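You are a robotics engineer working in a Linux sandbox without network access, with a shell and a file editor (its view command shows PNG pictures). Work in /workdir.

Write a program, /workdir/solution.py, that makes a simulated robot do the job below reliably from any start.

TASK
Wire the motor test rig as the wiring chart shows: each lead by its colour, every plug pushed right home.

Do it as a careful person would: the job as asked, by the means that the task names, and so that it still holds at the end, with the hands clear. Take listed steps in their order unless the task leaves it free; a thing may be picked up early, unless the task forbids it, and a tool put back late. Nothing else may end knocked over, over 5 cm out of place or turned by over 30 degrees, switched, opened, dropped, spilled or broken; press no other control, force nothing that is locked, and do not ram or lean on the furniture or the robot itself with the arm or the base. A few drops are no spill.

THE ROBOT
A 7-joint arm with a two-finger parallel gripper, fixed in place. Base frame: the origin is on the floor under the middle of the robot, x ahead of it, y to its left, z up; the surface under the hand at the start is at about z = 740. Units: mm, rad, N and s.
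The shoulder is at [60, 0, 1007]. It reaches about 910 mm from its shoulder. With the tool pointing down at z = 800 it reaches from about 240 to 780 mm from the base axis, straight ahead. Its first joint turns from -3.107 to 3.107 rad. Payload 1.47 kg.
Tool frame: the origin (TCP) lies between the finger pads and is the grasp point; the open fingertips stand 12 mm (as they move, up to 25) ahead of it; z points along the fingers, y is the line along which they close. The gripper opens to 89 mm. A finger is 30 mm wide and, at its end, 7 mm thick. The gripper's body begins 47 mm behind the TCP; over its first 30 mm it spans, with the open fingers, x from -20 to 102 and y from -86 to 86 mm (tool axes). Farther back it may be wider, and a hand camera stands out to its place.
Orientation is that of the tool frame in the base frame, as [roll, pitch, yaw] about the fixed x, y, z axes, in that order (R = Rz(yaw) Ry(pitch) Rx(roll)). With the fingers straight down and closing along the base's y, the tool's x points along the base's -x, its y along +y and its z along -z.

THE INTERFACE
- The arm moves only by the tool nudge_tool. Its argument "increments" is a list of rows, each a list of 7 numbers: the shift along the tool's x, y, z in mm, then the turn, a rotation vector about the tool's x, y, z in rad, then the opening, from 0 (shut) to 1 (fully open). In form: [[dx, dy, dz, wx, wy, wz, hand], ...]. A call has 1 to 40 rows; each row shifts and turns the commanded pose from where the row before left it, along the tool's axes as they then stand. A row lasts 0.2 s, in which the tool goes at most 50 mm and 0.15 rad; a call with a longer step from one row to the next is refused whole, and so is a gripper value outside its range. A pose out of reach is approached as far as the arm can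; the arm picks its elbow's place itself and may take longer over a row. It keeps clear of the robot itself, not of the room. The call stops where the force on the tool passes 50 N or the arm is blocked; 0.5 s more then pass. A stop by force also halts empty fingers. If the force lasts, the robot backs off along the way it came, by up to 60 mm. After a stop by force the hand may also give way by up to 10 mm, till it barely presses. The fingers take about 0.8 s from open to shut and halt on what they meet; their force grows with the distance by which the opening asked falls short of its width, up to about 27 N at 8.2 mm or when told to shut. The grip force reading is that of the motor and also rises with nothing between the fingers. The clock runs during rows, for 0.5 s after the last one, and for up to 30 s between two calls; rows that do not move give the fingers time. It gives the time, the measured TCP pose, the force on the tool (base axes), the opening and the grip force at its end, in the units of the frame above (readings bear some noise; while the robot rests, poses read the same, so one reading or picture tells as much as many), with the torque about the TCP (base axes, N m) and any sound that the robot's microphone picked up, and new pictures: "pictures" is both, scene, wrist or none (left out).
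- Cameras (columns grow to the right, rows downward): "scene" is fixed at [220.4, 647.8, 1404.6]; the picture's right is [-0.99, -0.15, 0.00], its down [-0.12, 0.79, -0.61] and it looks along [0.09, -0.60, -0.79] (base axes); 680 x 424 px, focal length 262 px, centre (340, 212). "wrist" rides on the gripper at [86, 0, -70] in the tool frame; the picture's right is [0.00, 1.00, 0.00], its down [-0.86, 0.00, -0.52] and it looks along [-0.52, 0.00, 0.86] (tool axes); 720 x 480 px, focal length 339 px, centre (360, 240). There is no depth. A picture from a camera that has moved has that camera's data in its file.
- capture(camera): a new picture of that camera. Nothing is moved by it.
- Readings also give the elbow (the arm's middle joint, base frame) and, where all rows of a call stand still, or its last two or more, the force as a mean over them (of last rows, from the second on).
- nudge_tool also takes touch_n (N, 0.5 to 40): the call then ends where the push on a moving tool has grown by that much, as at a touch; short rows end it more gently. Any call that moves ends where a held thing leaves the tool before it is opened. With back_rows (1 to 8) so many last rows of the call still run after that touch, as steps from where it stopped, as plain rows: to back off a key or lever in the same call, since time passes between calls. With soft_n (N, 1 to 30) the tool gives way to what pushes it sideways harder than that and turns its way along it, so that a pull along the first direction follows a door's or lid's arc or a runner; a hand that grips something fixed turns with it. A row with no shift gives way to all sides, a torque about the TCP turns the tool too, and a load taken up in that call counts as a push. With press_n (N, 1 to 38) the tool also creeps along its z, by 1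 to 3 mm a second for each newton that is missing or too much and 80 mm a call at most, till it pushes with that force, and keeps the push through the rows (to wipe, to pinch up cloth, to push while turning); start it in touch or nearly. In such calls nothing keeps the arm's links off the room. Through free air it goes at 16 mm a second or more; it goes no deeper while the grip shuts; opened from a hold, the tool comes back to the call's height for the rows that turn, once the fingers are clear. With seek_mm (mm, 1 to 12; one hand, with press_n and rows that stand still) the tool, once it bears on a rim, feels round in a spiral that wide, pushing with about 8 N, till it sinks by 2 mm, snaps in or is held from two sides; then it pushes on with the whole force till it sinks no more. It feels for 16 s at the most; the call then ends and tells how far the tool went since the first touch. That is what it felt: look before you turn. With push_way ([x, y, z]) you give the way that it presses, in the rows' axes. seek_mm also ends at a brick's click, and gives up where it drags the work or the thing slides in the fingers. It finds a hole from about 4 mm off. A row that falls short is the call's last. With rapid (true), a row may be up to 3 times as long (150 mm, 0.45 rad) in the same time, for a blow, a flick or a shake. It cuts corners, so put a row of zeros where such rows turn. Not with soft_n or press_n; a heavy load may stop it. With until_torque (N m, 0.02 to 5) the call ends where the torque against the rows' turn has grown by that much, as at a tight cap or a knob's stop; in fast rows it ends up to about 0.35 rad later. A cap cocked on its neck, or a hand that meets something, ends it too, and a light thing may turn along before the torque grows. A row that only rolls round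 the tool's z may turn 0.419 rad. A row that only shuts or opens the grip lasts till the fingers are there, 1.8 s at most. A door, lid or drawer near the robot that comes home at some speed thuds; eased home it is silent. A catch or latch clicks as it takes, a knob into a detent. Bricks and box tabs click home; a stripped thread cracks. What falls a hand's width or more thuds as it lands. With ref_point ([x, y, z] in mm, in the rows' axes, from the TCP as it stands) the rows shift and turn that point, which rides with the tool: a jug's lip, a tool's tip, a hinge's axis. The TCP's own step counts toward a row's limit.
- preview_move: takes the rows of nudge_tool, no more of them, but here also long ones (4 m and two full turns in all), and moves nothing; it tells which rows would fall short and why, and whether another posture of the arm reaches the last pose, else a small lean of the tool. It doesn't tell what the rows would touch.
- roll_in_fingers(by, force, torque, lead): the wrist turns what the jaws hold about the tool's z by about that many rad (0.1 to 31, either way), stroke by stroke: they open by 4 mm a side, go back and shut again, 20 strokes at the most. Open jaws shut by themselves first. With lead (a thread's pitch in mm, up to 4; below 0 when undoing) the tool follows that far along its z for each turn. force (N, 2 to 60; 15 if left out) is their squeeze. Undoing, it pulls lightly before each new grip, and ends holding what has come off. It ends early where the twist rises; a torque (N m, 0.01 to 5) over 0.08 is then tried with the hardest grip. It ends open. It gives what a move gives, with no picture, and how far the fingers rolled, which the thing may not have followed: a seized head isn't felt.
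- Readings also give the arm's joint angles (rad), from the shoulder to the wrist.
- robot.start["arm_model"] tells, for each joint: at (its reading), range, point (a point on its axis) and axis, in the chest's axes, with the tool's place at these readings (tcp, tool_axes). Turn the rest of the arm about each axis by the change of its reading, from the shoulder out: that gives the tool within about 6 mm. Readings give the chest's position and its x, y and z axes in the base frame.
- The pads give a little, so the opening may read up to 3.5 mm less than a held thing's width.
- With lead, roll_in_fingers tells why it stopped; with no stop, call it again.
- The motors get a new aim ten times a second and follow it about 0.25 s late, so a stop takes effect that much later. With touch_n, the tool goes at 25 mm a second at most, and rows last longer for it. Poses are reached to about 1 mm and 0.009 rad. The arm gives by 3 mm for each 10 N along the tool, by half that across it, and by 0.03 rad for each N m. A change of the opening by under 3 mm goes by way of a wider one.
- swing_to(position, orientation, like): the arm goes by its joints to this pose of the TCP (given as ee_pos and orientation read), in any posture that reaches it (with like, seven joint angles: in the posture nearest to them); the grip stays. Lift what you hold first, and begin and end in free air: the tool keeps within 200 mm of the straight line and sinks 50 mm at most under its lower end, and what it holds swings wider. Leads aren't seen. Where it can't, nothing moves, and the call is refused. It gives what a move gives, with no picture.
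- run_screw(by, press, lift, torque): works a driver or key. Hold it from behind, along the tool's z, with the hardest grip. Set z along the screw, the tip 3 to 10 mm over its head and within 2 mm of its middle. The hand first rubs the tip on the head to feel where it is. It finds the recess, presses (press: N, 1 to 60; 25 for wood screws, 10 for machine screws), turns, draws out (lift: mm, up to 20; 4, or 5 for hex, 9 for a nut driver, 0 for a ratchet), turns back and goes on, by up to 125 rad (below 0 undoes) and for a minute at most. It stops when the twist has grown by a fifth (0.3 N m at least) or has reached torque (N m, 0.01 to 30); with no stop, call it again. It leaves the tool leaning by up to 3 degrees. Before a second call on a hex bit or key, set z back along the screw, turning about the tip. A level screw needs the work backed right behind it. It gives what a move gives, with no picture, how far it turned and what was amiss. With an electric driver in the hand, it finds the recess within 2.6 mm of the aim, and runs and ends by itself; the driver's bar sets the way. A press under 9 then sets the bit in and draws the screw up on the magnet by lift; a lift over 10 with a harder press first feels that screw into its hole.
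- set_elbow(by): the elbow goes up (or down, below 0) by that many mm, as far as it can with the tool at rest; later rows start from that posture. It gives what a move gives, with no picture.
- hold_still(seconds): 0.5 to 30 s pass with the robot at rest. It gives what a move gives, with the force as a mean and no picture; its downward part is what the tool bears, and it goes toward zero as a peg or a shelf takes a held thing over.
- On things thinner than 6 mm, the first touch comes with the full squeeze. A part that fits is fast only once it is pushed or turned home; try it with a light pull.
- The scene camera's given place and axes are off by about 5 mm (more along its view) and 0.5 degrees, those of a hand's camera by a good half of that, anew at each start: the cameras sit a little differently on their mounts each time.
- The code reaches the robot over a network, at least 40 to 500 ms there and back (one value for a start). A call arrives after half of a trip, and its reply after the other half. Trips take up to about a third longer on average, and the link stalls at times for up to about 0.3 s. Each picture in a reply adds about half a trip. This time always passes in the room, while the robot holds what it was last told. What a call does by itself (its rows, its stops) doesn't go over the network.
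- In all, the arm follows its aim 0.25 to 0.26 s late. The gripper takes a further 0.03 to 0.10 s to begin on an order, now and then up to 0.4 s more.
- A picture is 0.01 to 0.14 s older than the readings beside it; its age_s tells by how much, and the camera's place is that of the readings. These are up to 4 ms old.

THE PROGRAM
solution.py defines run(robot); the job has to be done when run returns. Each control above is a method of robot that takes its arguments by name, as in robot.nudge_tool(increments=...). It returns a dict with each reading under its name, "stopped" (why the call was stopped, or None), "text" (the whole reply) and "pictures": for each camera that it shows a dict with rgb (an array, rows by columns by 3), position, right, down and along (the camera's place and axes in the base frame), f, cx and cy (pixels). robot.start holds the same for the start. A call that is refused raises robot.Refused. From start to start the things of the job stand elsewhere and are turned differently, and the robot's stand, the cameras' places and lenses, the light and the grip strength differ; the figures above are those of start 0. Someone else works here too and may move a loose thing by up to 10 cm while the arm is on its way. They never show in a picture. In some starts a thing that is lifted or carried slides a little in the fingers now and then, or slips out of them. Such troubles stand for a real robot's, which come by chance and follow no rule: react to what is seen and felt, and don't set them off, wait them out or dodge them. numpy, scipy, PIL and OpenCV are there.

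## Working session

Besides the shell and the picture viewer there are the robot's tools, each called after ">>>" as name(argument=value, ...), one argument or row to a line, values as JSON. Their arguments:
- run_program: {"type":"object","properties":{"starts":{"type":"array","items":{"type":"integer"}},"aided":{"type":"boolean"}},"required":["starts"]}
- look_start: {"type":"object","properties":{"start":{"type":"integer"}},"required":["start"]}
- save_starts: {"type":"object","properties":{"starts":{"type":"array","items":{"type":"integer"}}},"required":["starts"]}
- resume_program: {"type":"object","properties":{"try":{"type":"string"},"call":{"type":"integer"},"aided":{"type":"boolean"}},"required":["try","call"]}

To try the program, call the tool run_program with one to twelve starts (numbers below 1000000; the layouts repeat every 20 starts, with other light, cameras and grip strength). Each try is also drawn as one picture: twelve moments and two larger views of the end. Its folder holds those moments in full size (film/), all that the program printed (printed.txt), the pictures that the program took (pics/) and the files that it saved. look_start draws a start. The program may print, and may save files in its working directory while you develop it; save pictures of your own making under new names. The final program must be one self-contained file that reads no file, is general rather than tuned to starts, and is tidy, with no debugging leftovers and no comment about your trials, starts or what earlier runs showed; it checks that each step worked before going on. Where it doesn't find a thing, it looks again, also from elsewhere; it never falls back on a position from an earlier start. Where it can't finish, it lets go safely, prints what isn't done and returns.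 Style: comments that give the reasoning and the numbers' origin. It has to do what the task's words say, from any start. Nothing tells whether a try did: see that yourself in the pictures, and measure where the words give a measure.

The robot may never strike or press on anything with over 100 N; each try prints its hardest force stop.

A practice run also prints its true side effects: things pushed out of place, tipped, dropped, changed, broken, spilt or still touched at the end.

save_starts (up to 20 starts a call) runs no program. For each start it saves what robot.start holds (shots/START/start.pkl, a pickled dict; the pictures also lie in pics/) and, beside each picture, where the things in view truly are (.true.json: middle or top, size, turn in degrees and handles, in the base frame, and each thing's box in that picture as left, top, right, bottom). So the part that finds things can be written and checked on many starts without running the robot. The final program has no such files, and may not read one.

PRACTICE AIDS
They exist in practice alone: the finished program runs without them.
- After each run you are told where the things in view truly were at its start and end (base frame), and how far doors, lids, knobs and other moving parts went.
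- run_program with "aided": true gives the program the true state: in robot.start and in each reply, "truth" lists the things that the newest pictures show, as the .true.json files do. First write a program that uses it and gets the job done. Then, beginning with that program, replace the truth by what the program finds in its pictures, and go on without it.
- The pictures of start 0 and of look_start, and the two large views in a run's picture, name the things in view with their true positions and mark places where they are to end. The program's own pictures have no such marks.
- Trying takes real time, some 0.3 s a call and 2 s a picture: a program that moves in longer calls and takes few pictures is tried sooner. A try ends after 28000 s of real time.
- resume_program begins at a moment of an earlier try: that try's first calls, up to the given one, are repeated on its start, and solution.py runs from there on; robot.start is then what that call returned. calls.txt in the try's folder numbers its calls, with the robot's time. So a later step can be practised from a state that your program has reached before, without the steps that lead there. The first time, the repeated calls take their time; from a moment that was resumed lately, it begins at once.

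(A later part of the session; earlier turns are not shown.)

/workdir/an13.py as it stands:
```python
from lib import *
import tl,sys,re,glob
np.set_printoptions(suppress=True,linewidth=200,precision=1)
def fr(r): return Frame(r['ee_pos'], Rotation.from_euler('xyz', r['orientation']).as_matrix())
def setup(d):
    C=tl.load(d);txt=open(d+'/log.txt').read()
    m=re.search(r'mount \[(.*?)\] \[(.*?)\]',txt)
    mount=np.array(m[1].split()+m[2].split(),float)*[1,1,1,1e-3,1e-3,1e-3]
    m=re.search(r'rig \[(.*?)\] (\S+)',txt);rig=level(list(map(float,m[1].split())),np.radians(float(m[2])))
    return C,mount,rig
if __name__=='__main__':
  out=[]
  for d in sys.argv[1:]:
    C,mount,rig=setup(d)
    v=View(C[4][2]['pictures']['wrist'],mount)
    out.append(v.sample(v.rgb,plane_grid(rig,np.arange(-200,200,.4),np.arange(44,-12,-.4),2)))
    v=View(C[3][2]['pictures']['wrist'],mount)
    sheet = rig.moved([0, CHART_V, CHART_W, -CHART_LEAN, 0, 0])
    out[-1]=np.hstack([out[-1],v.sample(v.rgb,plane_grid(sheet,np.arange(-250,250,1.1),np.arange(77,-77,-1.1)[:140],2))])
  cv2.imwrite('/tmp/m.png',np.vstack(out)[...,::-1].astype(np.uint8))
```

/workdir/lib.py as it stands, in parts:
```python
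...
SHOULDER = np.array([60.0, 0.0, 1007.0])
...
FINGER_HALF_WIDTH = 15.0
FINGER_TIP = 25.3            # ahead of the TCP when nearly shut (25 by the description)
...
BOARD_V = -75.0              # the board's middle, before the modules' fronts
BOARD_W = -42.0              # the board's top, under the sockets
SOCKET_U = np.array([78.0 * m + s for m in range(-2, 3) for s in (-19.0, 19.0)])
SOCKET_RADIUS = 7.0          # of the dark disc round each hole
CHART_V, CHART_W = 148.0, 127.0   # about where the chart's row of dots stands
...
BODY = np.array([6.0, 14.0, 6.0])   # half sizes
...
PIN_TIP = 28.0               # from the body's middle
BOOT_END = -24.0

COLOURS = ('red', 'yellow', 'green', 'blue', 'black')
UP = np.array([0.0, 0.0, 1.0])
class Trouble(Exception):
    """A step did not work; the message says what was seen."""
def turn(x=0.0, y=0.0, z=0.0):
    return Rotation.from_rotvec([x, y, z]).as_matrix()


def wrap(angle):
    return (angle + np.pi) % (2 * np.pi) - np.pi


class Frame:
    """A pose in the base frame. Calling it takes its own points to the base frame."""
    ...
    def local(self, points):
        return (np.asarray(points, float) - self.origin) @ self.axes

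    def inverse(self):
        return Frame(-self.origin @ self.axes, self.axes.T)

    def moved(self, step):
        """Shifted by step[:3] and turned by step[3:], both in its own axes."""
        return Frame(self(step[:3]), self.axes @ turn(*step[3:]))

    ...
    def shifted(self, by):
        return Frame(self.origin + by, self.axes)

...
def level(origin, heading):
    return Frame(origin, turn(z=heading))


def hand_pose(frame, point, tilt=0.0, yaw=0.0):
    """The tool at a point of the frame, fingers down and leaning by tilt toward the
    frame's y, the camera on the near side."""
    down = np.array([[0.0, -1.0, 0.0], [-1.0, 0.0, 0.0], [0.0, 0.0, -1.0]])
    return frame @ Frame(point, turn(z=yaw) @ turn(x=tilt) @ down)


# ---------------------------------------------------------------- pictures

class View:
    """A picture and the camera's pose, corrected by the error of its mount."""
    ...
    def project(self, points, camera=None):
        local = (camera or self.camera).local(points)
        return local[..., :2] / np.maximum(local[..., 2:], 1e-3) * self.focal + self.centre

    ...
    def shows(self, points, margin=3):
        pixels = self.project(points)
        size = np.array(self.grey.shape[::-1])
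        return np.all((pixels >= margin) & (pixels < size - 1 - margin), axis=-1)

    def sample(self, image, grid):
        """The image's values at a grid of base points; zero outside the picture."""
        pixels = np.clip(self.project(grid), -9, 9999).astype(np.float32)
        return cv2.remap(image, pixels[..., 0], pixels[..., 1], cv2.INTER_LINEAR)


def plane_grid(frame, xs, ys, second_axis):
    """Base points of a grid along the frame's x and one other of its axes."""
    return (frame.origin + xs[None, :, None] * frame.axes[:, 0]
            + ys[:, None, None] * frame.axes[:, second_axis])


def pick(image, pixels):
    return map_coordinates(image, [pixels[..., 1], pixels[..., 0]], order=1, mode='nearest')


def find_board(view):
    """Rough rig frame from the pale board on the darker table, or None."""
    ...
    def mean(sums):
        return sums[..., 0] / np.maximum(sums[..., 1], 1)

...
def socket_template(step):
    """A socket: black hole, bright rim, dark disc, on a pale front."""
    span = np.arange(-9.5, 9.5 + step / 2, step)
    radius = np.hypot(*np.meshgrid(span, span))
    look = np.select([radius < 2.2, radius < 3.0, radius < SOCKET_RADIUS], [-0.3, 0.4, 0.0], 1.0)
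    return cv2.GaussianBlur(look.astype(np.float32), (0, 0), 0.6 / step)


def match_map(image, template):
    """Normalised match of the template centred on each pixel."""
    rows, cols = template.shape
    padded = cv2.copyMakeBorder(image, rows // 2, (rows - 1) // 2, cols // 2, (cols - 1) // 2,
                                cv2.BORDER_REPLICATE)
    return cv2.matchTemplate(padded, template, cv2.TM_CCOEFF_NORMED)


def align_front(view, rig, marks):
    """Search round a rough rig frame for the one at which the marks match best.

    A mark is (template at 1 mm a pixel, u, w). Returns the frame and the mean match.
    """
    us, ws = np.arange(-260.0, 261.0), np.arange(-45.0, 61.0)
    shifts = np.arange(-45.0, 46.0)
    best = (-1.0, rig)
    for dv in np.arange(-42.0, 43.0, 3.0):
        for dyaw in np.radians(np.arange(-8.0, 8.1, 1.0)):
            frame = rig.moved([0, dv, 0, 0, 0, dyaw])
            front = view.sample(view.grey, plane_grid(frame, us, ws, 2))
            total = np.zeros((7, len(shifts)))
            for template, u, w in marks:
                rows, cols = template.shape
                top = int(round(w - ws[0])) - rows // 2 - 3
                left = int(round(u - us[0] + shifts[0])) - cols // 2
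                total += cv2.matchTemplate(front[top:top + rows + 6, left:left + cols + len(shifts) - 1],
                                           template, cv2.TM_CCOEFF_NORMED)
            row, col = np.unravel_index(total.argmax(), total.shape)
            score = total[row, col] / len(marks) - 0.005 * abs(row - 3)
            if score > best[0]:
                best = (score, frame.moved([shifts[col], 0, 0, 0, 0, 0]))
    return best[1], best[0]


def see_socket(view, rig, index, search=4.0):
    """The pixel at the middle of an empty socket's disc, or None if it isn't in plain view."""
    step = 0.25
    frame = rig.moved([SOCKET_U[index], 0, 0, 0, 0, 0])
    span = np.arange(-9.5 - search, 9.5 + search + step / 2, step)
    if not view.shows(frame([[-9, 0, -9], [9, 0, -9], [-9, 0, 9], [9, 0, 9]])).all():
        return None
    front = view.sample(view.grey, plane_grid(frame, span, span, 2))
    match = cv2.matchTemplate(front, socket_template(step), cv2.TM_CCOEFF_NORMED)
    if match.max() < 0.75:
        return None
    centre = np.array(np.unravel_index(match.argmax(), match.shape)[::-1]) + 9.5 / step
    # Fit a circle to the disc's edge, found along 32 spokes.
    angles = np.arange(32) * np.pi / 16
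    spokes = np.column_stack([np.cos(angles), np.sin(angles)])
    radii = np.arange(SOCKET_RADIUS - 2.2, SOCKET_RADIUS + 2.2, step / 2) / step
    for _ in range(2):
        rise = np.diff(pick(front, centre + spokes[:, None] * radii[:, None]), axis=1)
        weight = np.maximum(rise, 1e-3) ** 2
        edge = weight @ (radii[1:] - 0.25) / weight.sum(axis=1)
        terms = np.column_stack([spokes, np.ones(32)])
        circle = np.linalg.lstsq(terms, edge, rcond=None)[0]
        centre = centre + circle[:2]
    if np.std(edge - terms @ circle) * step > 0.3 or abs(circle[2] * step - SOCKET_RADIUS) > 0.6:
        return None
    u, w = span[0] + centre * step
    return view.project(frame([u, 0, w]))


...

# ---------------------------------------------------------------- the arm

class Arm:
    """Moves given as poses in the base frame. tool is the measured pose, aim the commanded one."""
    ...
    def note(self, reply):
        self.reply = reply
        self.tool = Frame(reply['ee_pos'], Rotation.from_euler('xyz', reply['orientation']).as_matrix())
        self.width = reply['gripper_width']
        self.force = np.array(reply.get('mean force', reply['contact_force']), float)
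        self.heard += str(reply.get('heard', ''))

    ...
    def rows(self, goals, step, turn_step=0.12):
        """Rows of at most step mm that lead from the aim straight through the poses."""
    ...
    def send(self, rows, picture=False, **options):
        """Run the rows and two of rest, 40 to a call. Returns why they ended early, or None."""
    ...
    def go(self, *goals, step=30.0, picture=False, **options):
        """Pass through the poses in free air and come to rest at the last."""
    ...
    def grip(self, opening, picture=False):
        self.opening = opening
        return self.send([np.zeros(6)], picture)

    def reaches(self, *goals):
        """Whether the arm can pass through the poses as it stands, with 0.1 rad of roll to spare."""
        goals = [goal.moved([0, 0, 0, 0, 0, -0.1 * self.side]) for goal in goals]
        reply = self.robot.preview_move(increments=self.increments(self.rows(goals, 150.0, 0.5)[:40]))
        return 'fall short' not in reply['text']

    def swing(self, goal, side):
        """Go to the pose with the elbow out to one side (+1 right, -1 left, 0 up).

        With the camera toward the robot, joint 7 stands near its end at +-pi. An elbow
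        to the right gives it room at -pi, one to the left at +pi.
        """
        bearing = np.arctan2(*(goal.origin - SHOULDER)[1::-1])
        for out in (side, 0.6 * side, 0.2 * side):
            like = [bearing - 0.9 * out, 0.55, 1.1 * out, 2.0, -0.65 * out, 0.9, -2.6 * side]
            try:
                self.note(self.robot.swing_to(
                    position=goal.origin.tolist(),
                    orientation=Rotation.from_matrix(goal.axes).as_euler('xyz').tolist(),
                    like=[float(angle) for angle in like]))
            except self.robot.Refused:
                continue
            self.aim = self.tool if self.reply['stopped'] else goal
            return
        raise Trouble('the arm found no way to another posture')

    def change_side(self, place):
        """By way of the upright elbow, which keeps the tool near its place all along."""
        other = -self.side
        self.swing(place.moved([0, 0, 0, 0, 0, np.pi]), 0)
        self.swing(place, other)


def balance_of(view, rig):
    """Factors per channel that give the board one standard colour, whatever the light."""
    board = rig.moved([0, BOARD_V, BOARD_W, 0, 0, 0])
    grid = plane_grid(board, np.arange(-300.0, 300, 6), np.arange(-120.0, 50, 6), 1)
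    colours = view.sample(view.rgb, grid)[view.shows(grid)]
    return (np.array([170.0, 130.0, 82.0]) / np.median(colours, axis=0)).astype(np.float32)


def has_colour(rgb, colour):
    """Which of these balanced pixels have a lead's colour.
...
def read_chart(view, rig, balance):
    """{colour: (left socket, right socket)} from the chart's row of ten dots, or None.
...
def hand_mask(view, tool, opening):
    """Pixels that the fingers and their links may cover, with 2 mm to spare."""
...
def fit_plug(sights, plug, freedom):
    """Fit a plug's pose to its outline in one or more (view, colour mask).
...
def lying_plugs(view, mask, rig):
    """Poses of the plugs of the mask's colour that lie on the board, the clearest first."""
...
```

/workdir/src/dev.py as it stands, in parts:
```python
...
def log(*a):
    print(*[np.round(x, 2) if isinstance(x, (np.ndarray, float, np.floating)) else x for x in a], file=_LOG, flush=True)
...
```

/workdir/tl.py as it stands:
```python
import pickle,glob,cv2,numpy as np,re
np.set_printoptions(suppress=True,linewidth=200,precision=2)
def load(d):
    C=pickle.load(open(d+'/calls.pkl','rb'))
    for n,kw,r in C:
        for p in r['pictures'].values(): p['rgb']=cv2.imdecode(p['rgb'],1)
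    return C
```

View /tmp/m.png

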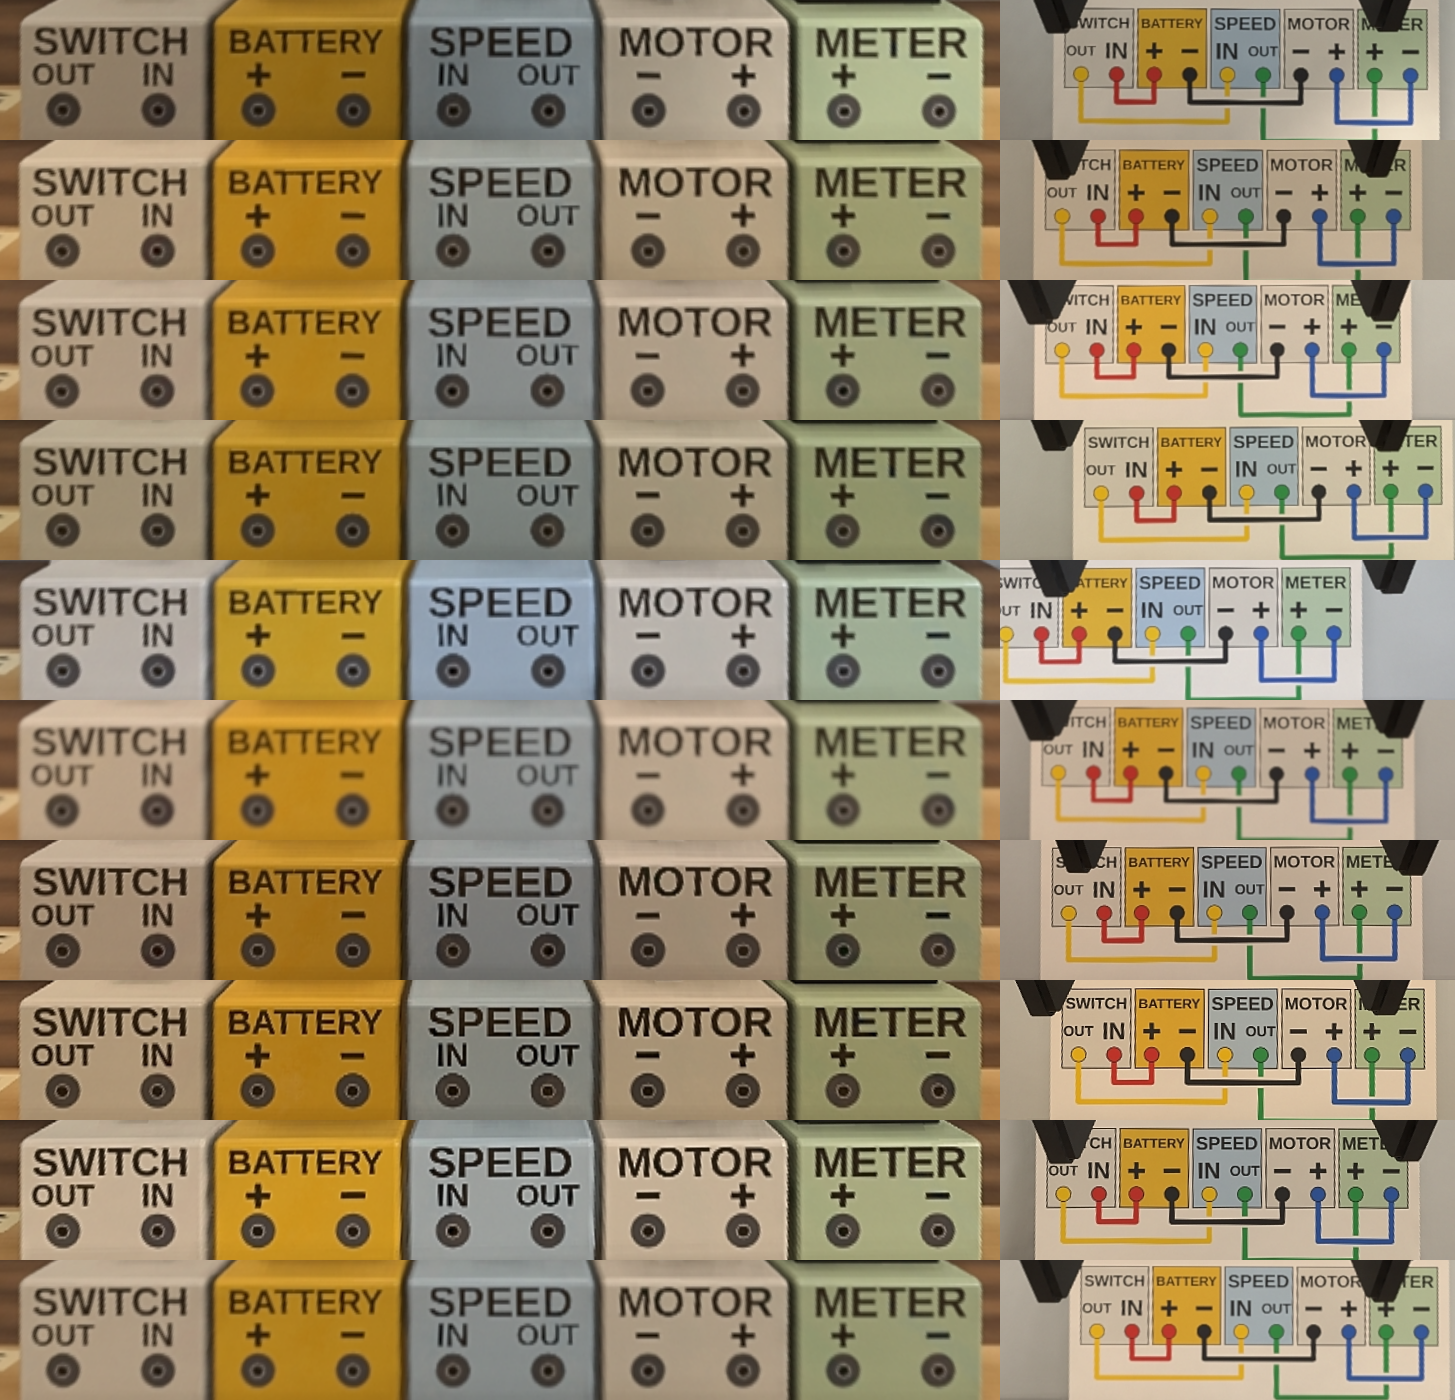

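```bash
cd /workdir && python3 - <<'E'
s=open('src/a_base.py').read()
# drop unused helper
i=s.index("def match_map");j=s.index("def align_front")
s=s[:i]+s[j:]
i=s.index("def see_socket(view");j=s.index("# ---------------------------------------------------------------- the arm")
s=s[:i]+'''def see_socket(view, rig, index):
    """(view, place on the rig, pixel) of an empty socket's disc, or None if it isn't in plain view."""
    step = 0.25
    frame = rig.moved([SOCKET_U[index], 0, 0, 0, 0, 0])
    span = np.arange(-15.5, 15.6, step)      # the template's 9.5 and 6 to search in
    if not view.shows(frame([[-9, 0, -9], [9, 0, -9], [-9, 0, 9], [9, 0, 9]])).all():
        return None
    front = view.sample(view.grey, plane_grid(frame, span, span, 2))
    match = cv2.matchTemplate(front, socket_template(step), cv2.TM_CCOEFF_NORMED)
    if match.max() < 0.75:
        return None
    centre = np.array(np.unravel_index(match.argmax(), match.shape)[::-1]) + 9.5 / step
    # Fit a circle to the disc's edge, found along 32 spokes.
    angles = np.arange(32) * np.pi / 16
    spokes = np.column_stack([np.cos(angles), np.sin(angles)])
    radii = np.arange(SOCKET_RADIUS - 2.2, SOCKET_RADIUS + 2.2, step / 2) / step
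    for _ in range(2):
        rise = np.diff(pick(front, centre + spokes[:, None] * radii[:, None]), axis=1)
        weight = np.maximum(rise, 1e-3) ** 2
        edge = weight @ (radii[1:] - 0.25) / weight.sum(axis=1)
        terms = np.column_stack([spokes, np.ones(32)])
        circle = np.linalg.lstsq(terms, edge, rcond=None)[0]
        centre = centre + circle[:2]
    if np.std(edge - terms @ circle) * step > 0.3 or abs(circle[2] * step - SOCKET_RADIUS) > 0.6:
        return None
    u, w = span[0] + centre * step
    return view, [SOCKET_U[index], 0, 0], view.project(frame([u, 0, w]))


def label_picture(view, rig, index, step, margin=0.0):
    """The lettering over a socket, seen squarely."""
    frame = rig.moved([SOCKET_U[index], 0, LABEL_W, 0, 0, 0])
    us, ws = (np.arange(-half - margin, half + margin + step / 2, step) for half in LABEL_HALF_SIZE)
    return view.sample(view.grey, plane_grid(frame, us, ws, 2))


def see_label(view, rig, index, template):
    """Like see_socket, for the lettering, which no plug hides. The template has 4 pixels a mm."""
    step, search = 0.25, 5.0
    match = cv2.matchTemplate(label_picture(view, rig, index, step, search), template, cv2.TM_CCOEFF_NORMED)
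    w, u = np.array(np.unravel_index(match.argmax(), match.shape)) * step - search
    if match.max() < 0.8 or max(abs(u), abs(w)) >= search:
        return None
    place = np.array([SOCKET_U[index], 0, LABEL_W])
    return view, place, view.project(rig(place + [u, 0, w]))


def adjust(sightings, rig, freedom):
    """The rig frame and the camera mount's error that explain the sightings, and the misfit in pixels.

    freedom says how far these may be off: the rig's u, v, w and heading, and the mount's six numbers.
    """
    def frame_of(x):
        return rig.moved([x[0], x[1], x[2], 0, 0, x[3]])

    def misfit(scaled):
        x = scaled * freedom
        frame = frame_of(x)
        errors = [view.project(frame(place), view.camera.moved(x[4:])) - pixel
                  for view, place, pixel in sightings]
        return np.concatenate(errors + [0.2 * scaled])       # a sighting is good to 0.2 px

    fit = least_squares(misfit, np.zeros(10), loss='soft_l1', f_scale=0.3, x_scale='jac')
    x = fit.x * freedom
    return frame_of(x), x[4:], np.sqrt(np.mean(fit.fun[:-10] ** 2))


'''+s[j:]
s=s.replace('''CHART_V, CHART_W''','''LABEL_W = 22.0               # the middle of the lettering over each socket
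LABEL_HALF_SIZE = (16.0, 14.0)
CHART_V, CHART_W''',1)
open('src/a_base.py','w').write(s)
E
cat src/a_base.py src/b_plug.py > lib.py; cat > an14.py <<'E'
from an13 import *
for d in sys.argv[1:]:
    C,mount,rig=setup(d)
    v=View(C[4][2]['pictures']['wrist'],mount)
    L=[label_picture(v,rig,i,.25) for i in range(10)]
    R={}
    for k,(n,kw,r) in enumerate(C):
        if k<9 or not r['pictures']: continue
        v=View(r['pictures']['wrist'],mount);p=rig.local(r['ee_pos'])
        S=[s for i in range(10) if (s:=see_label(v,rig,i,L[i]))]
        kind='wide' if p[2]>100 else 'close' if p[2]>30 else 'low' if p[2]<0 else 'before' if r['gripper_width']<14 else 'home'
        if S:
            f,_,rms=adjust(S,rig,np.array([5,5,0,.005]+[0]*6)); q=rig([np.clip(p[0],-175,175),0,0]); e=f.local(q)-rig.local(q)
        else: e=[np.nan]*3;rms=0
        R.setdefault(kind,[]).append((len(S),*e[:2],rms))
    for kind in ('wide','close','before','home'):
        a=np.array(R[kind]);print(d[5:],kind,a[:,0].astype(int),'u',a[:,1],'v',a[:,2])
E
python3 an14.py runs/011_start2 runs/012_start{7,10}
```

```text
011_start2 wide [6 6 5 5 4 5 5 5 4 4 8] u [-0.2 -0.1 -0.3 -0.  -0.  -0.1 -0.1  0.1 -0.   0.   0.1] v [-0.4 -0.4 -0.8 -0.5 -0.3 -0.5 -0.3 -0.8 -0.6 -0.5 -0.8]
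011_start2 close [2 2 3 3 2 1 2 1 1 0] u [ 0.  -0.1 -0.  -0.1  0.5 -0.8  0.   0.3  0.5  nan] v [-0.2 -0.1 -0.5 -0.   0.7 -0.5 -0.5 -0.8 -0.9  nan]
011_start2 before [0 2 1 1 2 4 2 1 1 1] u [ nan  0.1 -0.2 -0.4  0.   0.1 -0.3  0.1 -0.1 -0.1] v [ nan -0.3  0.  -0.5  0.  -0.3 -0.5 -0.5 -0.5 -0.4]
011_start2 home [2 2 2 1 1 2 2 1 1 2] u [ 0.1 -0.2 -0.1  0.  -0.3 -0.  -0.1  0.   0.   0.1] v [-0.1 -0.1 -0.3  0.  -0.5 -0.4 -0.4 -0.4 -0.4 -0.8]
012_start7 wide [6 6 5 5 4 4 5 4 4 4 8] u [ 0.1 -0.  -0.4  0.1  0.2  0.1 -0.7  0.3 -0.2 -0.4 -0.2] v [-0.   0.1 -0.3 -0.2  0.  -0.2 -0.8 -0.5  0.6 -0.  -0.2]
012_start7 close [1 0 0 2 0 0 0 1 1 0] u [ 0.4  nan  nan -0.   nan  nan  nan -0.4 -0.7  nan] v [ 0.5  nan  nan -0.   nan  nan  nan  0.9  0.5  nan]
012_start7 before [2 0 0 0 0 0 0 0 1 2] u [ 0.   nan  nan  nan  nan  nan  nan  nan -1.  -0.1] v [ 0.1  nan  nan  nan  nan  nan  nan  nan  1.6 -0.2]
012_start7 home [2 2 2 1 1 2 2 1 1 2] u [-0.1  0.2 -0.1 -0.3 -0.   0.1 -0.2 -0.2 -0.6  0.1] v [-0.3 -0.3 -0.6 -0.4 -0.4 -0.3  0.1 -0.   0.4 -0.7]
012_start10 wide [6 6 5 5 4 4 5 5 4 4 8] u [ 0.   0.1  0.1  0.3  0.   0.4  0.2  0.3  0.3 -0.4  0. ] v [ 0.  -0.3 -0.4 -0.2 -0.7 -0.6 -0.2 -0.5  0.3  0.4 -0.6]
012_start10 close [1 0 2 2 0 0 2 1 1 0] u [-0.4  nan -0.2  0.1  nan  nan -0.   0.   0.   nan] v [-0.5  nan -0.5 -0.   nan  nan  0.   0.   0.   nan]
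012_start10 before [0 0 0 0 0 2 0 0 0 0] u [nan nan nan nan nan 0.1 nan nan nan nan] v [nan nan nan nan nan -0. nan nan nan nan]
012_start10 home [2 2 2 1 1 2 2 1 1 2] u [-0.2  0.1 -0.2 -0.  -0.1  0.3  0.1  0.   0.3 -0. ] v [-0.4 -0.3 -0.4 -0.4 -0.8 -0.5 -0.4 -0.4 -0.4 -0.5]
```

```bash
cd /workdir && python3 - <<'E'
s=open('src/a_base.py').read()
i=s.index("    def swing(self")
s=s[:i]+'''    def swing(self, goal, side):
        """Go to the pose with the elbow out to one side (+1 right, -1 left, 0 up).

        With the camera toward the robot, joint 7 stands near its end at +-pi. An elbow
        to the right gives it room at -pi, one to the left at +pi.
        """
        for out in (side, 0.6 * side, 0.2 * side):
            like = [bearing(goal.origin) - 0.9 * out, 0.55, 1.1 * out, 1.6, -0.5 * out, 1.4, -2.7 * side]
            try:
                self.note(self.robot.swing_to(
                    position=goal.origin.tolist(),
                    orientation=Rotation.from_matrix(goal.axes).as_euler('xyz').tolist(),
                    like=[float(angle) for angle in like]))
                break
            except self.robot.Refused:
                continue
        else:
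            raise Trouble('the arm found no way to another posture')
        if self.reply['stopped']:
            self.aim = self.tool
            raise Trouble(self.reply['stopped'])
        self.aim = goal
        # An upper arm (297 mm) that stands nearly upright would tip over backward as the
        # hand comes nearer, so it is leant out to 0.55 rad.
        lean = self.reply['joint angles'][1]
        if side and lean < 0.45:
            self.note(self.robot.set_elbow(by=float(297 * (np.cos(0.55) - np.cos(lean)))))

    def change_side(self, point):
        """Swing by way of the upright elbow, which keeps the tool near the point all along."""
        other = -self.side
        self.swing(outward_pose(point, yaw=np.pi), 0)
        self.swing(outward_pose(point, yaw=-0.3 * other), other)
'''
s=s.replace('''# ---------------------------------------------------------------- pictures
''','''def bearing(point):
    """The direction from the shoulder to the point, seen from above."""
    return np.arctan2(point[1] - SHOULDER[1], point[0] - SHOULDER[0])


def outward_pose(point, tilt=0.0, yaw=0.0):
    """The tool at a base point, facing away from the shoulder but for yaw."""
    return hand_pose(level(point, bearing(point) - np.pi / 2), [0, 0, 0], tilt, yaw)


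# ---------------------------------------------------------------- pictures
''')
open('src/a_base.py','w').write(s)

s=open('src/b_plug.py').read()
s+='''

def lead_place(view, mask, rig):
    """About where along the board (u) a lead lies."""
    board = rig.moved([0, BOARD_V, BOARD_W, 0, 0, 0])
    us = np.arange(-340.0, 340, 2)
    amount = view.sample(mask, plane_grid(board, us, np.arange(-140.0, 40, 2), 1)).sum(axis=0)
    return us[gaussian_filter1d(amount, 25).argmax()]


def in_socket(rig, socket, depth):
    """The pose of a plug in line with a socket, its pin's tip that deep in."""
    return rig.moved([SOCKET_U[socket], depth - PIN_TIP, 0, 0, 0, 0])


def seen_depth(view, mask, rig, socket):
    """How deep the pin of a plug of the mask's colour is in the socket, or None if none is seen there."""
    fits = [fit_plug([(view, mask)], in_socket(rig, socket, depth), [0.5, 3, 0.3, 0.02, 0.1, 0.02])
            for depth in (PIN_LENGTH, PIN_LENGTH - 4, PIN_LENGTH - 8)]
    plug, quality = max(fits, key=lambda fit: fit[1])
    log('    seen', socket, rig.local(plug([0, PIN_TIP, 0]))[1], quality)
    return rig.local(plug([0, PIN_TIP, 0]))[1] if quality > 0.45 else None
'''
open('src/b_plug.py','w').write(s)
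s=open('src/a_base.py').read()
s=s.replace("BOOT_END = -24.0\n","PIN_LENGTH = PIN_TIP - BODY[1]\n")
open('src/a_base.py','w').write(s)
E
cat > src/c_main.py <<'E'


# ---------------------------------------------------------------- the job

PICK_OPENING = 28.0          # 8 mm to spare on each side of a plug
RELEASE_OPENING = 22.0       # clears the plugs next door, 38 mm off
TRAVEL_W = 85.0              # the TCP's height at which the fingers pass over all wiring
CARRY_W = 34.0               # a carried plug's height, clear of the plugs that are in
SEATING_FORCE = 12.5         # the socket's spring takes 8 N; the loose rig slides at about 16


def tilt_for(*points):
    """The lean that the tool needs to reach these points.

    Upright it reaches about 720 mm from the shoulder; from 670 on, the wrist
    (247 mm behind the TCP) is kept back so that the arm isn't stretched.
    """
    far = max(np.hypot(*(point - SHOULDER)[:2]) for point in points)
    return float(np.clip((far - 670) / 247, 0, 0.35))


def grasp_of(plug, tilt):
    """The tool's pose on a plug: the fingers end 4.5 mm short of its front and 1.8 mm of its underside."""
    ahead = BODY[1] - 4.5 - FINGER_TIP * np.sin(tilt) - FINGER_HALF_WIDTH * np.cos(tilt)
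    above = -BODY[2] + 1.8 + FINGER_TIP * np.cos(tilt) + FINGER_HALF_WIDTH * np.sin(tilt)
    return hand_pose(plug, [0, ahead, above], tilt)


class Job:
    def __init__(self, robot):
        self.robot = robot
        self.arm = Arm(robot)
        self.mount = np.zeros(6)     # the hand camera's error
        self.rig = None
        self.labels = None           # templates of the lettering over the sockets
        self.balance = None
        self.chart = {}
        self.places = {}             # colour: u at which its loose plugs were last seen
        self.filled = set()
        self.grasp = None            # the tool's pose in the held plug's frame
        self.trail = []              # poses that lead back to where that plug lay

    # ------------------------------------------------------------ looking

    def view(self):
        return View(self.arm.reply['pictures']['wrist'], self.mount)

    def look(self, *poses):
        self.get_ready(*poses)
        self.arm.go(*poses, picture=True)
        return self.view()

    def mask(self, view, colour):
        """The pixels of a lead's colour in the picture just taken."""
        mask = has_colour(view.rgb * self.balance, colour) & ~hand_mask(view, self.arm.tool, self.arm.width)
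        return mask.astype(np.float32)

    def get_ready(self, *poses):
        """Change the arm's posture, high over the board, if it can't pass through the poses."""
        arm = self.arm
        if arm.reaches(*poses):
            return
        u, _, w = self.rig.local(arm.tool.origin)
        point = self.rig([np.clip(u, -150, 150), -140, max(w, 200)])
        arm.send(arm.rows([Frame(point, arm.aim.axes)], 30.0))
        if np.linalg.norm(arm.tool.origin - point) < 40:
            for _ in range(2):
                arm.change_side(point)
                if arm.reaches(*poses):
                    return
        raise Trouble('no posture of the arm reaches there')

    def views_of_room(self):
        """The scene picture, then both cameras' pictures with the hand in other places."""
        yield View(self.robot.capture(camera='scene')['pictures']['scene'])
        for angle in (0.8, 0.0, -0.8, 1.6, -1.6):
            point = SHOULDER + [400 * np.cos(angle), 400 * np.sin(angle), 100]
            self.arm.swing(outward_pose(point, tilt=0.2, yaw=-0.2), 1)
            for camera in ('wrist', 'scene'):
                yield View(self.robot.capture(camera=camera)['pictures'][camera])

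    def close_in(self, marks):
        """Bring a rough rig frame to within a few mm. Returns the views from above and from the front."""
        above = self.look(hand_pose(self.rig, [0, -130, 290]))
        self.rig = find_board(above) or self.rig
        front = self.look(hand_pose(self.rig, [0, -110, 130], tilt=0.55))
        rig, match = align_front(front, self.rig, marks)
        log('close_in', match)
        if match < 0.65:         # the right place matches by about 0.9
            raise Trouble("the modules' fronts were not found")
        self.rig = rig
        return above, front

    def survey(self):
        """Find the rig and the camera mount's error from the sockets, seen from five sides."""
        arm = self.arm
        for view in self.views_of_room():
            self.rig = find_board(view)
            if self.rig is None:
                continue
            start = hand_pose(self.rig, [0, -130, 290])
            try:
                arm.swing(start, 1 if wrap(self.rig.heading + np.pi / 2 - bearing(start.origin)) < 0 else -1)
                above, front = self.close_in([(socket_template(1.0), u, 0) for u in SOCKET_U])
            except Trouble as trouble:
                print(f'Looking for the rig: {trouble}.')
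                continue
            views = [front]
            for u, v, w, tilt, yaw in [(0, -75, 70, 0.35, 0), (0, -90, 70, 0, 0),
                                       (-50, -80, 90, 0.2, -0.7), (40, -80, 90, 0.3, 0.25)]:
                pose = hand_pose(self.rig, [u * arm.side, v, w], tilt, yaw * arm.side)
                if arm.reaches(pose):
                    views.append(self.look(pose))
            sightings = [seen for view in views for index in range(10)
                         if (seen := see_socket(view, self.rig, index))]
            if len(sightings) >= 15:
                # The mount is off by about 3 mm (more along the view) and 0.005 rad.
                rig, mount, misfit = adjust(sightings, self.rig, [20, 20, 20, 0.05, 3, 3, 6, 0.005, 0.005, 0.005])
                log('rig', rig.origin, np.degrees(rig.heading), 'mount', mount[:3], mount[3:] * 1000, misfit, len(sightings), len(views))
                if misfit < 0.6:
                    break
            arm.go(start)
        else:
            raise Trouble('the rig was not found')
        self.rig, self.mount = rig, mount
        for view in (above, front):
            view.camera = view.given.moved(mount)
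        self.labels = [label_picture(front, rig, index, 0.25) for index in range(10)]
        self.balance = balance_of(above, rig)
        self.places = {colour: lead_place(above, has_colour(above.rgb * self.balance, colour).astype(np.float32), rig)
                       for colour in COLOURS}
        log(self.places)

    def study_chart(self):
        """The open fingers cover a part of the chart, so there are several places to read it from."""
        for u, v, w, tilt in [(0, -100, 320, 0.35), (0, -90, 300, 0.6), (-50, -100, 340, 0.5), (50, -100, 340, 0.5)]:
            self.chart = read_chart(self.look(hand_pose(self.rig, [u, v, w], tilt)), self.rig, self.balance)
            log(self.chart)
            if self.chart:
                return
        raise Trouble('the chart could not be read')

    def follow_rig(self, view):
        """Check by the lettering that the rig stands where it did, and follow a small shift."""
        sightings = [seen for index, template in enumerate(self.labels)
                     if (seen := see_label(view, self.rig, index, template))]
        if len(sightings) < 2:
            log('    labels', len(sightings))
            return False
        rig = adjust(sightings, self.rig, [5, 5, 0, 0.005] + [0] * 6)[0]
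        place = np.mean([place for _, place, _ in sightings], axis=0)
        log('    labels', len(sightings), self.rig.local(rig(place)) - place)
        if np.linalg.norm(rig(place) - self.rig(place)) > 1.2:       # less is within the measure's error
            self.rig = rig
        return True

    def find_rig_again(self):
        _, front = self.close_in([(cv2.GaussianBlur(template, (0, 0), 2)[::4, ::4], u, LABEL_W)
                                  for template, u in zip(self.labels, SOCKET_U)])
        if not (self.follow_rig(front) and self.follow_rig(front)):
            raise Trouble('the rig has moved and was not found again')

    def look_at_board(self, u):
        """A view of the board and the sockets round u, with the rig's place checked."""
        for _ in range(2):
            view = self.look(hand_pose(self.rig, [np.clip(u, -270, 270), -100, 130]))
            if self.follow_rig(view):
                return view
            self.find_rig_again()
        raise Trouble("the modules' lettering was not seen")

    # ------------------------------------------------------------ picking up

    def find_plugs(self, colour, count):
        """The lead's loose plugs: all of them if one view shows them, else as many as were seen."""
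        found = []
        others = sorted(range(-260, 261, 130), key=lambda u: abs(u - self.places[colour]))
        for u, v in [(self.places[colour], -100)] + [(u, v) for v in (-100, -190) for u in others]:
            view = self.look_at_board(u) if v == -100 else self.look(hand_pose(self.rig, [u, v, 130]))
            plugs = lying_plugs(view, self.mask(view, colour), self.rig)
            log('plugs', colour, [(np.round(self.rig.local(p.origin), 1), round(np.degrees(wrap(p.heading - self.rig.heading)))) for p in plugs])
            truth(self, colour, 'wide')
            if len(plugs) >= count:
                return plugs[:count]
            found = found or plugs
        if not found:
            raise Trouble('no loose plug was seen')
        return found

    def choose(self, colour):
        """The plug and socket to join next.

        The shortest way is best, unless it leads toward the lead's other plug: the cable
        would then hang over that plug, where the fingers have to go.
        """
        sockets = [socket for socket in self.chart[colour] if socket not in self.filled]
        plugs = self.find_plugs(colour, len(sockets))
        middle = self.places[colour] = np.mean([self.rig.local(plug.origin)[0] for plug in plugs])

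        def cost(pair):
            u = self.rig.local(pair[0].origin)[0]
            way = SOCKET_U[pair[1]] - u
            return way * np.sign(middle - u) > 10, abs(way)

        return min([(plug, socket) for plug in plugs for socket in sockets], key=cost)

    def holding(self):
        """A plug's body is 12 mm wide; a cable alone, or a cable with it, reads 3 mm off or more."""
        return self.arm.opening == 0 and abs(self.arm.width - 2 * BODY[0]) < 1.5

    def lower_and_grip(self, goal):
        """Come straight down on a plug, feeling for things in the way, and shut the fingers."""
        arm = self.arm
        arm.go(goal.shifted(12 * UP), step=5.0, touch_n=6)
        arm.go(goal, step=2.0, touch_n=6)
        if np.linalg.norm(arm.force) > 3:
            raise Trouble('something lies under the fingers')
        arm.grip(0, picture=DEV)
        if not self.holding():
            raise Trouble(f'the fingers shut to {arm.width} mm, which is no plug')

    def pick_up(self, colour, plug, socket):
        arm = self.arm
        tilt = tilt_for(plug.origin, self.rig([SOCKET_U[socket], -20, 0]))
        grasp, seated = grasp_of(plug, tilt), grasp_of(in_socket(self.rig, socket, PIN_LENGTH), tilt)
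        self.get_ready(grasp.shifted(100 * UP), grasp, grasp.shifted(70 * UP), seated.shifted(CARRY_W * UP), seated)
        arm.go(grasp.shifted(100 * UP), grasp.shifted(55 * UP), picture=True)
        view = self.view()
        plug, quality = fit_plug([(view, self.mask(view, colour))], plug, [3, 3, 0, 0, 0, 0.2])
        log('close', self.rig.local(plug.origin), np.degrees(wrap(plug.heading - self.rig.heading)), quality)
        truth(self, colour, 'close')
        if quality < 0.6:
            raise Trouble('from close by, no plug was seen in that place')
        goal = grasp_of(plug, tilt)
        self.lower_and_grip(goal)
        # The pads centre and square the plug; only its place along them is the arm's to miss.
        self.grasp = hand_pose(level([0, 0, 0], 0), plug.local(arm.tool.origin) * [0, 1, 1], tilt)
        log('held', self.grasp.origin)
        truth(self, colour, 'closed')
        self.trail = [goal]

    def put_back(self):
        """Lay a held plug down where it lay, which also squares it for the next grip."""
        while self.trail and self.arm.opening == 0 and self.arm.width > 2:
            pose = self.trail.pop()
            # Out of a socket it takes 8 N; nothing else should resist.
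            if self.arm.send(self.arm.rows([pose], 5.0 if self.trail else 3.0), touch_n=12 if self.trail else 5):
                break
        self.trail = []

    def let_go(self, opening=RELEASE_OPENING):
        """Open and rise, the first 4 mm away from the modules, as the arm may be pressing on them."""
        arm = self.arm
        arm.grip(opening)
        back = arm.aim.shifted(-4 * self.rig.axes[:, 1] + 4 * UP)
        rise = max(0.0, TRAVEL_W - self.rig.local(back.origin)[2])
        arm.send(arm.rows([back, back.shifted(rise * UP)], 10.0))
        arm.opening = PICK_OPENING

    # ------------------------------------------------------------ plugging in

    def tip(self, socket):
        """Where the held pin's tip is, from the socket's mouth (u, v, w); v is its depth."""
        plug = self.arm.tool @ self.grasp.inverse()
        return self.rig.local(plug([0, PIN_TIP, 0])) - [SOCKET_U[socket], 0, 0]

    def aim_at(self, socket, depth):
        return in_socket(self.rig, socket, depth) @ self.grasp

    def carry_to(self, pose, picture=False):
        """A snagged cable would drag the rig, so a held plug moves only while nothing pulls at it."""
        self.arm.go(pose, step=5.0, picture=picture, touch_n=8)
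        if not self.holding():
            raise Trouble('the plug slipped out of the fingers')
        self.trail.append(pose)

    def carry(self, socket):
        self.carry_to(self.arm.aim.shifted((CARRY_W - BOARD_W - BODY[2]) * UP))
        self.carry_to(self.aim_at(socket, -20).shifted(CARRY_W * UP), picture=True)
        if not self.follow_rig(self.view()):
            raise Trouble('the rig is not where it was')
        self.carry_to(self.aim_at(socket, -12), picture=DEV)

    def enter(self, socket):
        """Put the pin's end into the hole. Its round tip finds the way from about 2 mm off."""
        arm = self.arm
        arm.go(self.aim_at(socket, -5), step=3.0, touch_n=8)
        log('aim', self.tip(socket))
        arm.send(arm.rows([self.aim_at(socket, 6)], 1.0), touch_n=9)
        log('in', self.tip(socket), arm.force @ self.rig.axes)
        if self.tip(socket)[1] < 2 and self.holding():
            way = self.rig.axes[:, 1] @ arm.aim.axes
            arm.send([], press_n=9, seek_mm=7, push_way=way.tolist())
            arm.aim = arm.tool
            log('sought', self.tip(socket), arm.force @ self.rig.axes, arm.reply['text'][-200:])
        u, depth, w = self.tip(socket)
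        if depth < 2 or not self.holding():
            raise Trouble('the pin did not go into the socket')
        # The hole shows where the tip truly is. A plug that has moved in the fingers has
        # turned about the middle of the pads, and it binds unless it is levelled again.
        if abs(w) > 0.6:
            pivot = level([0, -2, 0], 0)
            pitch = w / (PIN_TIP + 2)
            self.grasp = pivot @ Frame([0, 0, 0], turn(x=pitch)) @ pivot.inverse() @ self.grasp
            log('pitch', np.degrees(pitch), self.tip(socket))
        self.grasp = self.grasp.shifted([u, 0, 0])
        arm.send(arm.rows([self.aim_at(socket, depth + 1)], 1.0, 0.02), touch_n=9)

    def push(self, socket):
        """Push till the plug stands firm. Returns whether it is then home."""
        arm = self.arm
        inward = self.rig.axes[:, 1]
        # The arm gives by about 2.5 mm under the socket's spring; the rest goes in steps of
        # 0.8 mm, each of which adds about 3 N once the plug stands.
        way = PIN_LENGTH + 2.5 - self.rig.local((arm.aim @ self.grasp.inverse())([0, PIN_TIP, 0]))[1]
        arm.send(arm.rows([arm.aim.shifted(way * inward)], 1.0), touch_n=13)
        for _ in range(12):
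            log('home', self.tip(socket), arm.force @ self.rig.axes, arm.heard)
            snapped, depth = 'snap' in arm.heard, self.tip(socket)[1]
            if -arm.force @ inward > SEATING_FORCE or depth > PIN_LENGTH + (1.5 if snapped else 4):
                return snapped or depth > PIN_LENGTH - 1
            arm.send(arm.rows([arm.aim.shifted(0.8 * inward)], 1.0))
        return False

    def push_home(self, socket):
        """A plug that binds on the way is let go, so that it lines up in the hole, and gripped anew."""
        arm = self.arm
        for _ in range(4):
            if self.push(socket):
                return
            depth = self.tip(socket)[1]
            if depth < 6 or not self.holding():
                break
            arm.grip(RELEASE_OPENING)
            plug = in_socket(self.rig, socket, depth)
            goal = grasp_of(plug, tilt_for(plug.origin))
            arm.go(goal, step=2.0, touch_n=8)
            arm.grip(0)
            self.grasp = plug.inverse() @ arm.tool
            log('regrip')
        raise Trouble('the plug did not go home')

    def wire_plug(self, colour):
        plug, socket = self.choose(colour)
        try:
            self.pick_up(colour, plug, socket)
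            self.carry(socket)
            truth(self, colour, 'before')
            self.arm.heard = ''
            self.enter(socket)
            self.push_home(socket)
            self.filled.add(socket)
        except Trouble:
            self.put_back()
            raise
        finally:
            self.trail = []
            self.let_go()
        self.inspect(SOCKET_U[socket], [socket])

    def inspect(self, u, sockets):
        """Look at plugs that should be in. One that stands out is pushed again, one that is gone is due again."""
        view = self.look(hand_pose(self.rig, [u, -45, TRAVEL_W], tilt_for(self.rig([u, -20, 0]))))
        self.follow_rig(view)
        depths = {socket: seen_depth(view, self.mask(view, colour), self.rig, socket)
                  for colour, ends in self.chart.items() for socket in ends if socket in sockets}
        for socket, depth in depths.items():
            truth(self, [c for c in COLOURS if socket in self.chart[c]][0], 'seated')

    def run(self):
        self.survey()
        self.study_chart()
        self.arm.opening = PICK_OPENING
        # From the middle outward, so that no cable hangs over a lead that still lies on the board.
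        for colour in sorted(COLOURS, key=lambda colour: abs(self.places[colour])):
            for attempt in range(8):
                if set(self.chart[colour]) <= self.filled:
                    break
                try:
                    self.wire_plug(colour)
                except Trouble as trouble:
                    print(colour, round(self.arm.reply['time']), str(trouble)[:70])
                    log('TROUBLE', trouble)
        for u, sockets in ((-117, range(0, 4)), (0, range(4, 6)), (117, range(6, 10))):
            self.inspect(u, sockets)
        self.look(hand_pose(self.rig, [0, -130, 160], 0.2))
        print('filled', len(self.filled))


def run(robot):
    Job(robot).run()
E
cat >> src/dev.py <<'E'
DEV = True
def truth(job, colour, what):
    for t in REC.truth or []:
        if t['name'] == colour + ' test plug':
            log('    truth', what, job.rig.local(t['centre']), round(t['yaw'] - np.degrees(job.rig.heading)), t['tilt'], 'tool', job.arm.tool.local(t['centre']))
E
cat > b.sh <<'E'
cat src/a_base.py src/b_plug.py src/c_main.py src/dev.py "$@" > solution.py
(cat src/a_base.py src/b_plug.py src/c_main.py; echo "def log(*a): pass") > lib.py
python3 -m pyflakes solution.py 2>/dev/null || python3 -c "import ast;ast.parse(open('solution.py').read())"
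E
cat > src/t_off.py <<'E'
# deliberate in-hand errors: (dy, dz, pitch deg)
_ERR=[(0,0,4),(0,0,-4),(0,0,8),(0,0,-8),(0,3,0),(0,-4,0),(3,0,0),(-3,0,0),(0,0,12),(0,8,0)]+[(0,0,0)]*30
_pick=Job.pick_up
def _pick2(self,*a):
    _pick(self,*a)
    e=_ERR.pop(0); log('ERR',e)
    p=level([0,-2,0],0)
    self.grasp=(p@Frame([0,e[0],e[1]],turn(x=np.radians(e[2])))@p.inverse())@self.grasp
Job.pick_up=_pick2
E
sh b.sh src/t_off.py
```

```text
(no output)
```

>>> run_program(
  starts=[4,13],
  aided=true,
)

```text
start 4: the program ran to its end; ended at 679 s after 286 calls; force stops 0; side effects: none; picture: runs/013_start4/film.png
truly, at the start (base frame, mm): red test lead middle [252.0, 461.0, 755.0]; red test plug middle [298.0, 552.0, 758.0], turned -46.0 degrees; red test plug middle [343.0, 506.0, 758.0], turned -46.0 degrees; yellow test lead middle [157.0, 558.0, 755.0]; yellow test plug middle [204.0, 648.0, 758.0], turned -46.0 degrees; yellow test plug middle [249.0, 602.0, 758.0], turned -46.0 degrees; green test lead middle [441.0, 268.0, 755.0]; green test plug middle [487.0, 359.0, 758.0], turned -46.0 degrees; green test plug middle [532.0, 313.0, 758.0], turned -46.0 degrees; blue test lead middle [536.0, 172.0, 755.0]; blue test plug middle [582.0, 263.0, 758.0], turned -46.0 degrees; blue test plug middle [627.0, 217.0, 758.0], turned -46.0 degrees; black test lead middle [346.0, 365.0, 755.0]; black test plug middle [393.0, 455.0, 758.0], turned -46.0 degrees; black test plug middle [438.0, 410.0, 758.0], turned -46.0 degrees; motor test rig middle [413.0, 431.0, 801.0], turned -46.0 degrees
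truly, at the end (base frame, mm): red test lead middle [313.0, 492.0, 774.0]; red test plug middle [363.0, 574.0, 794.0], turned -46.0 degrees; red test plug middle [391.0, 545.0, 794.0], turned -45.0 degrees; yellow test lead middle [320.0, 476.0, 776.0]; yellow test plug middle [446.0, 489.0, 794.0], turned -46.0 degrees; yellow test plug middle [327.0, 586.0, 758.0], turned 151.0 degrees; green test lead middle [447.0, 355.0, 774.0]; green test plug middle [472.0, 462.0, 794.0], turned -46.0 degrees; green test plug middle [555.0, 378.0, 794.0], turned -46.0 degrees; blue test lead middle [492.0, 326.0, 777.0]; blue test plug middle [581.0, 351.0, 794.0], turned -46.0 degrees; blue test plug middle [527.0, 406.0, 794.0], turned -45.0 degrees; black test lead middle [393.0, 411.0, 773.0]; black test plug middle [418.0, 518.0, 794.0], turned -45.0 degrees; black test plug middle [500.0, 434.0, 794.0], turned -46.0 degrees; motor test rig middle [414.0, 432.0, 801.0], turned -46.0 degrees
yellow 607 the pin did not go into the socket
filled 10

start 13: the program ran to its end; ended at 589 s after 278 calls; force stops 0; side effects: none; picture: runs/013_start13/film.png
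truly, at the start (base frame, mm): red test lead middle [185.0, 390.0, 755.0]; red test plug middle [230.0, 481.0, 758.0], turned -45.0 degrees; red test plug middle [276.0, 436.0, 758.0], turned -45.0 degrees; yellow test lead middle [89.0, 485.0, 755.0]; yellow test plug middle [135.0, 576.0, 758.0], turned -45.0 degrees; yellow test plug middle [180.0, 531.0, 758.0], turned -45.0 degrees; green test lead middle [376.0, 199.0, 755.0]; green test plug middle [421.0, 290.0, 758.0], turned -45.0 degrees; green test plug middle [467.0, 245.0, 758.0], turned -45.0 degrees; blue test lead middle [472.0, 103.0, 755.0]; blue test plug middle [517.0, 194.0, 758.0], turned -45.0 degrees; blue test plug middle [562.0, 149.0, 758.0], turned -45.0 degrees; black test lead middle [280.0, 294.0, 755.0]; black test plug middle [326.0, 385.0, 758.0], turned -45.0 degrees; black test plug middle [371.0, 340.0, 758.0], turned -45.0 degrees; light switch rocker middle [378.0, 732.0, 1193.0], turned to 7.0 degrees (shut -7.0, open 7.0)
truly, at the end (base frame, mm): red test lead middle [244.0, 423.0, 773.0]; red test plug middle [295.0, 503.0, 794.0], turned -45.0 degrees; red test plug middle [323.0, 475.0, 794.0], turned -45.0 degrees; yellow test lead middle [268.0, 416.0, 785.0]; yellow test plug middle [378.0, 420.0, 794.0], turned -45.0 degrees; yellow test plug middle [268.0, 530.0, 794.0], turned -45.0 degrees; green test lead middle [380.0, 286.0, 773.0]; green test plug middle [405.0, 393.0, 794.0], turned -45.0 degrees; green test plug middle [489.0, 309.0, 794.0], turned -45.0 degrees; blue test lead middle [429.0, 250.0, 781.0]; blue test plug middle [515.0, 282.0, 794.0], turned -45.0 degrees; blue test plug middle [460.0, 337.0, 794.0], turned -45.0 degrees; black test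 lead middle [326.0, 340.0, 773.0]; black test plug middle [350.0, 448.0, 794.0], turned -45.0 degrees; black test plug middle [433.0, 364.0, 794.0], turned -45.0 degrees; motor test rig middle [347.0, 362.0, 801.0], turned -45.0 degrees
truly, parts that move: light switch rocker turns from -7 (shut) to 7 (open) degrees: 7 at the start, 7 to 7 on the way, 7 at the end
filled 10
```

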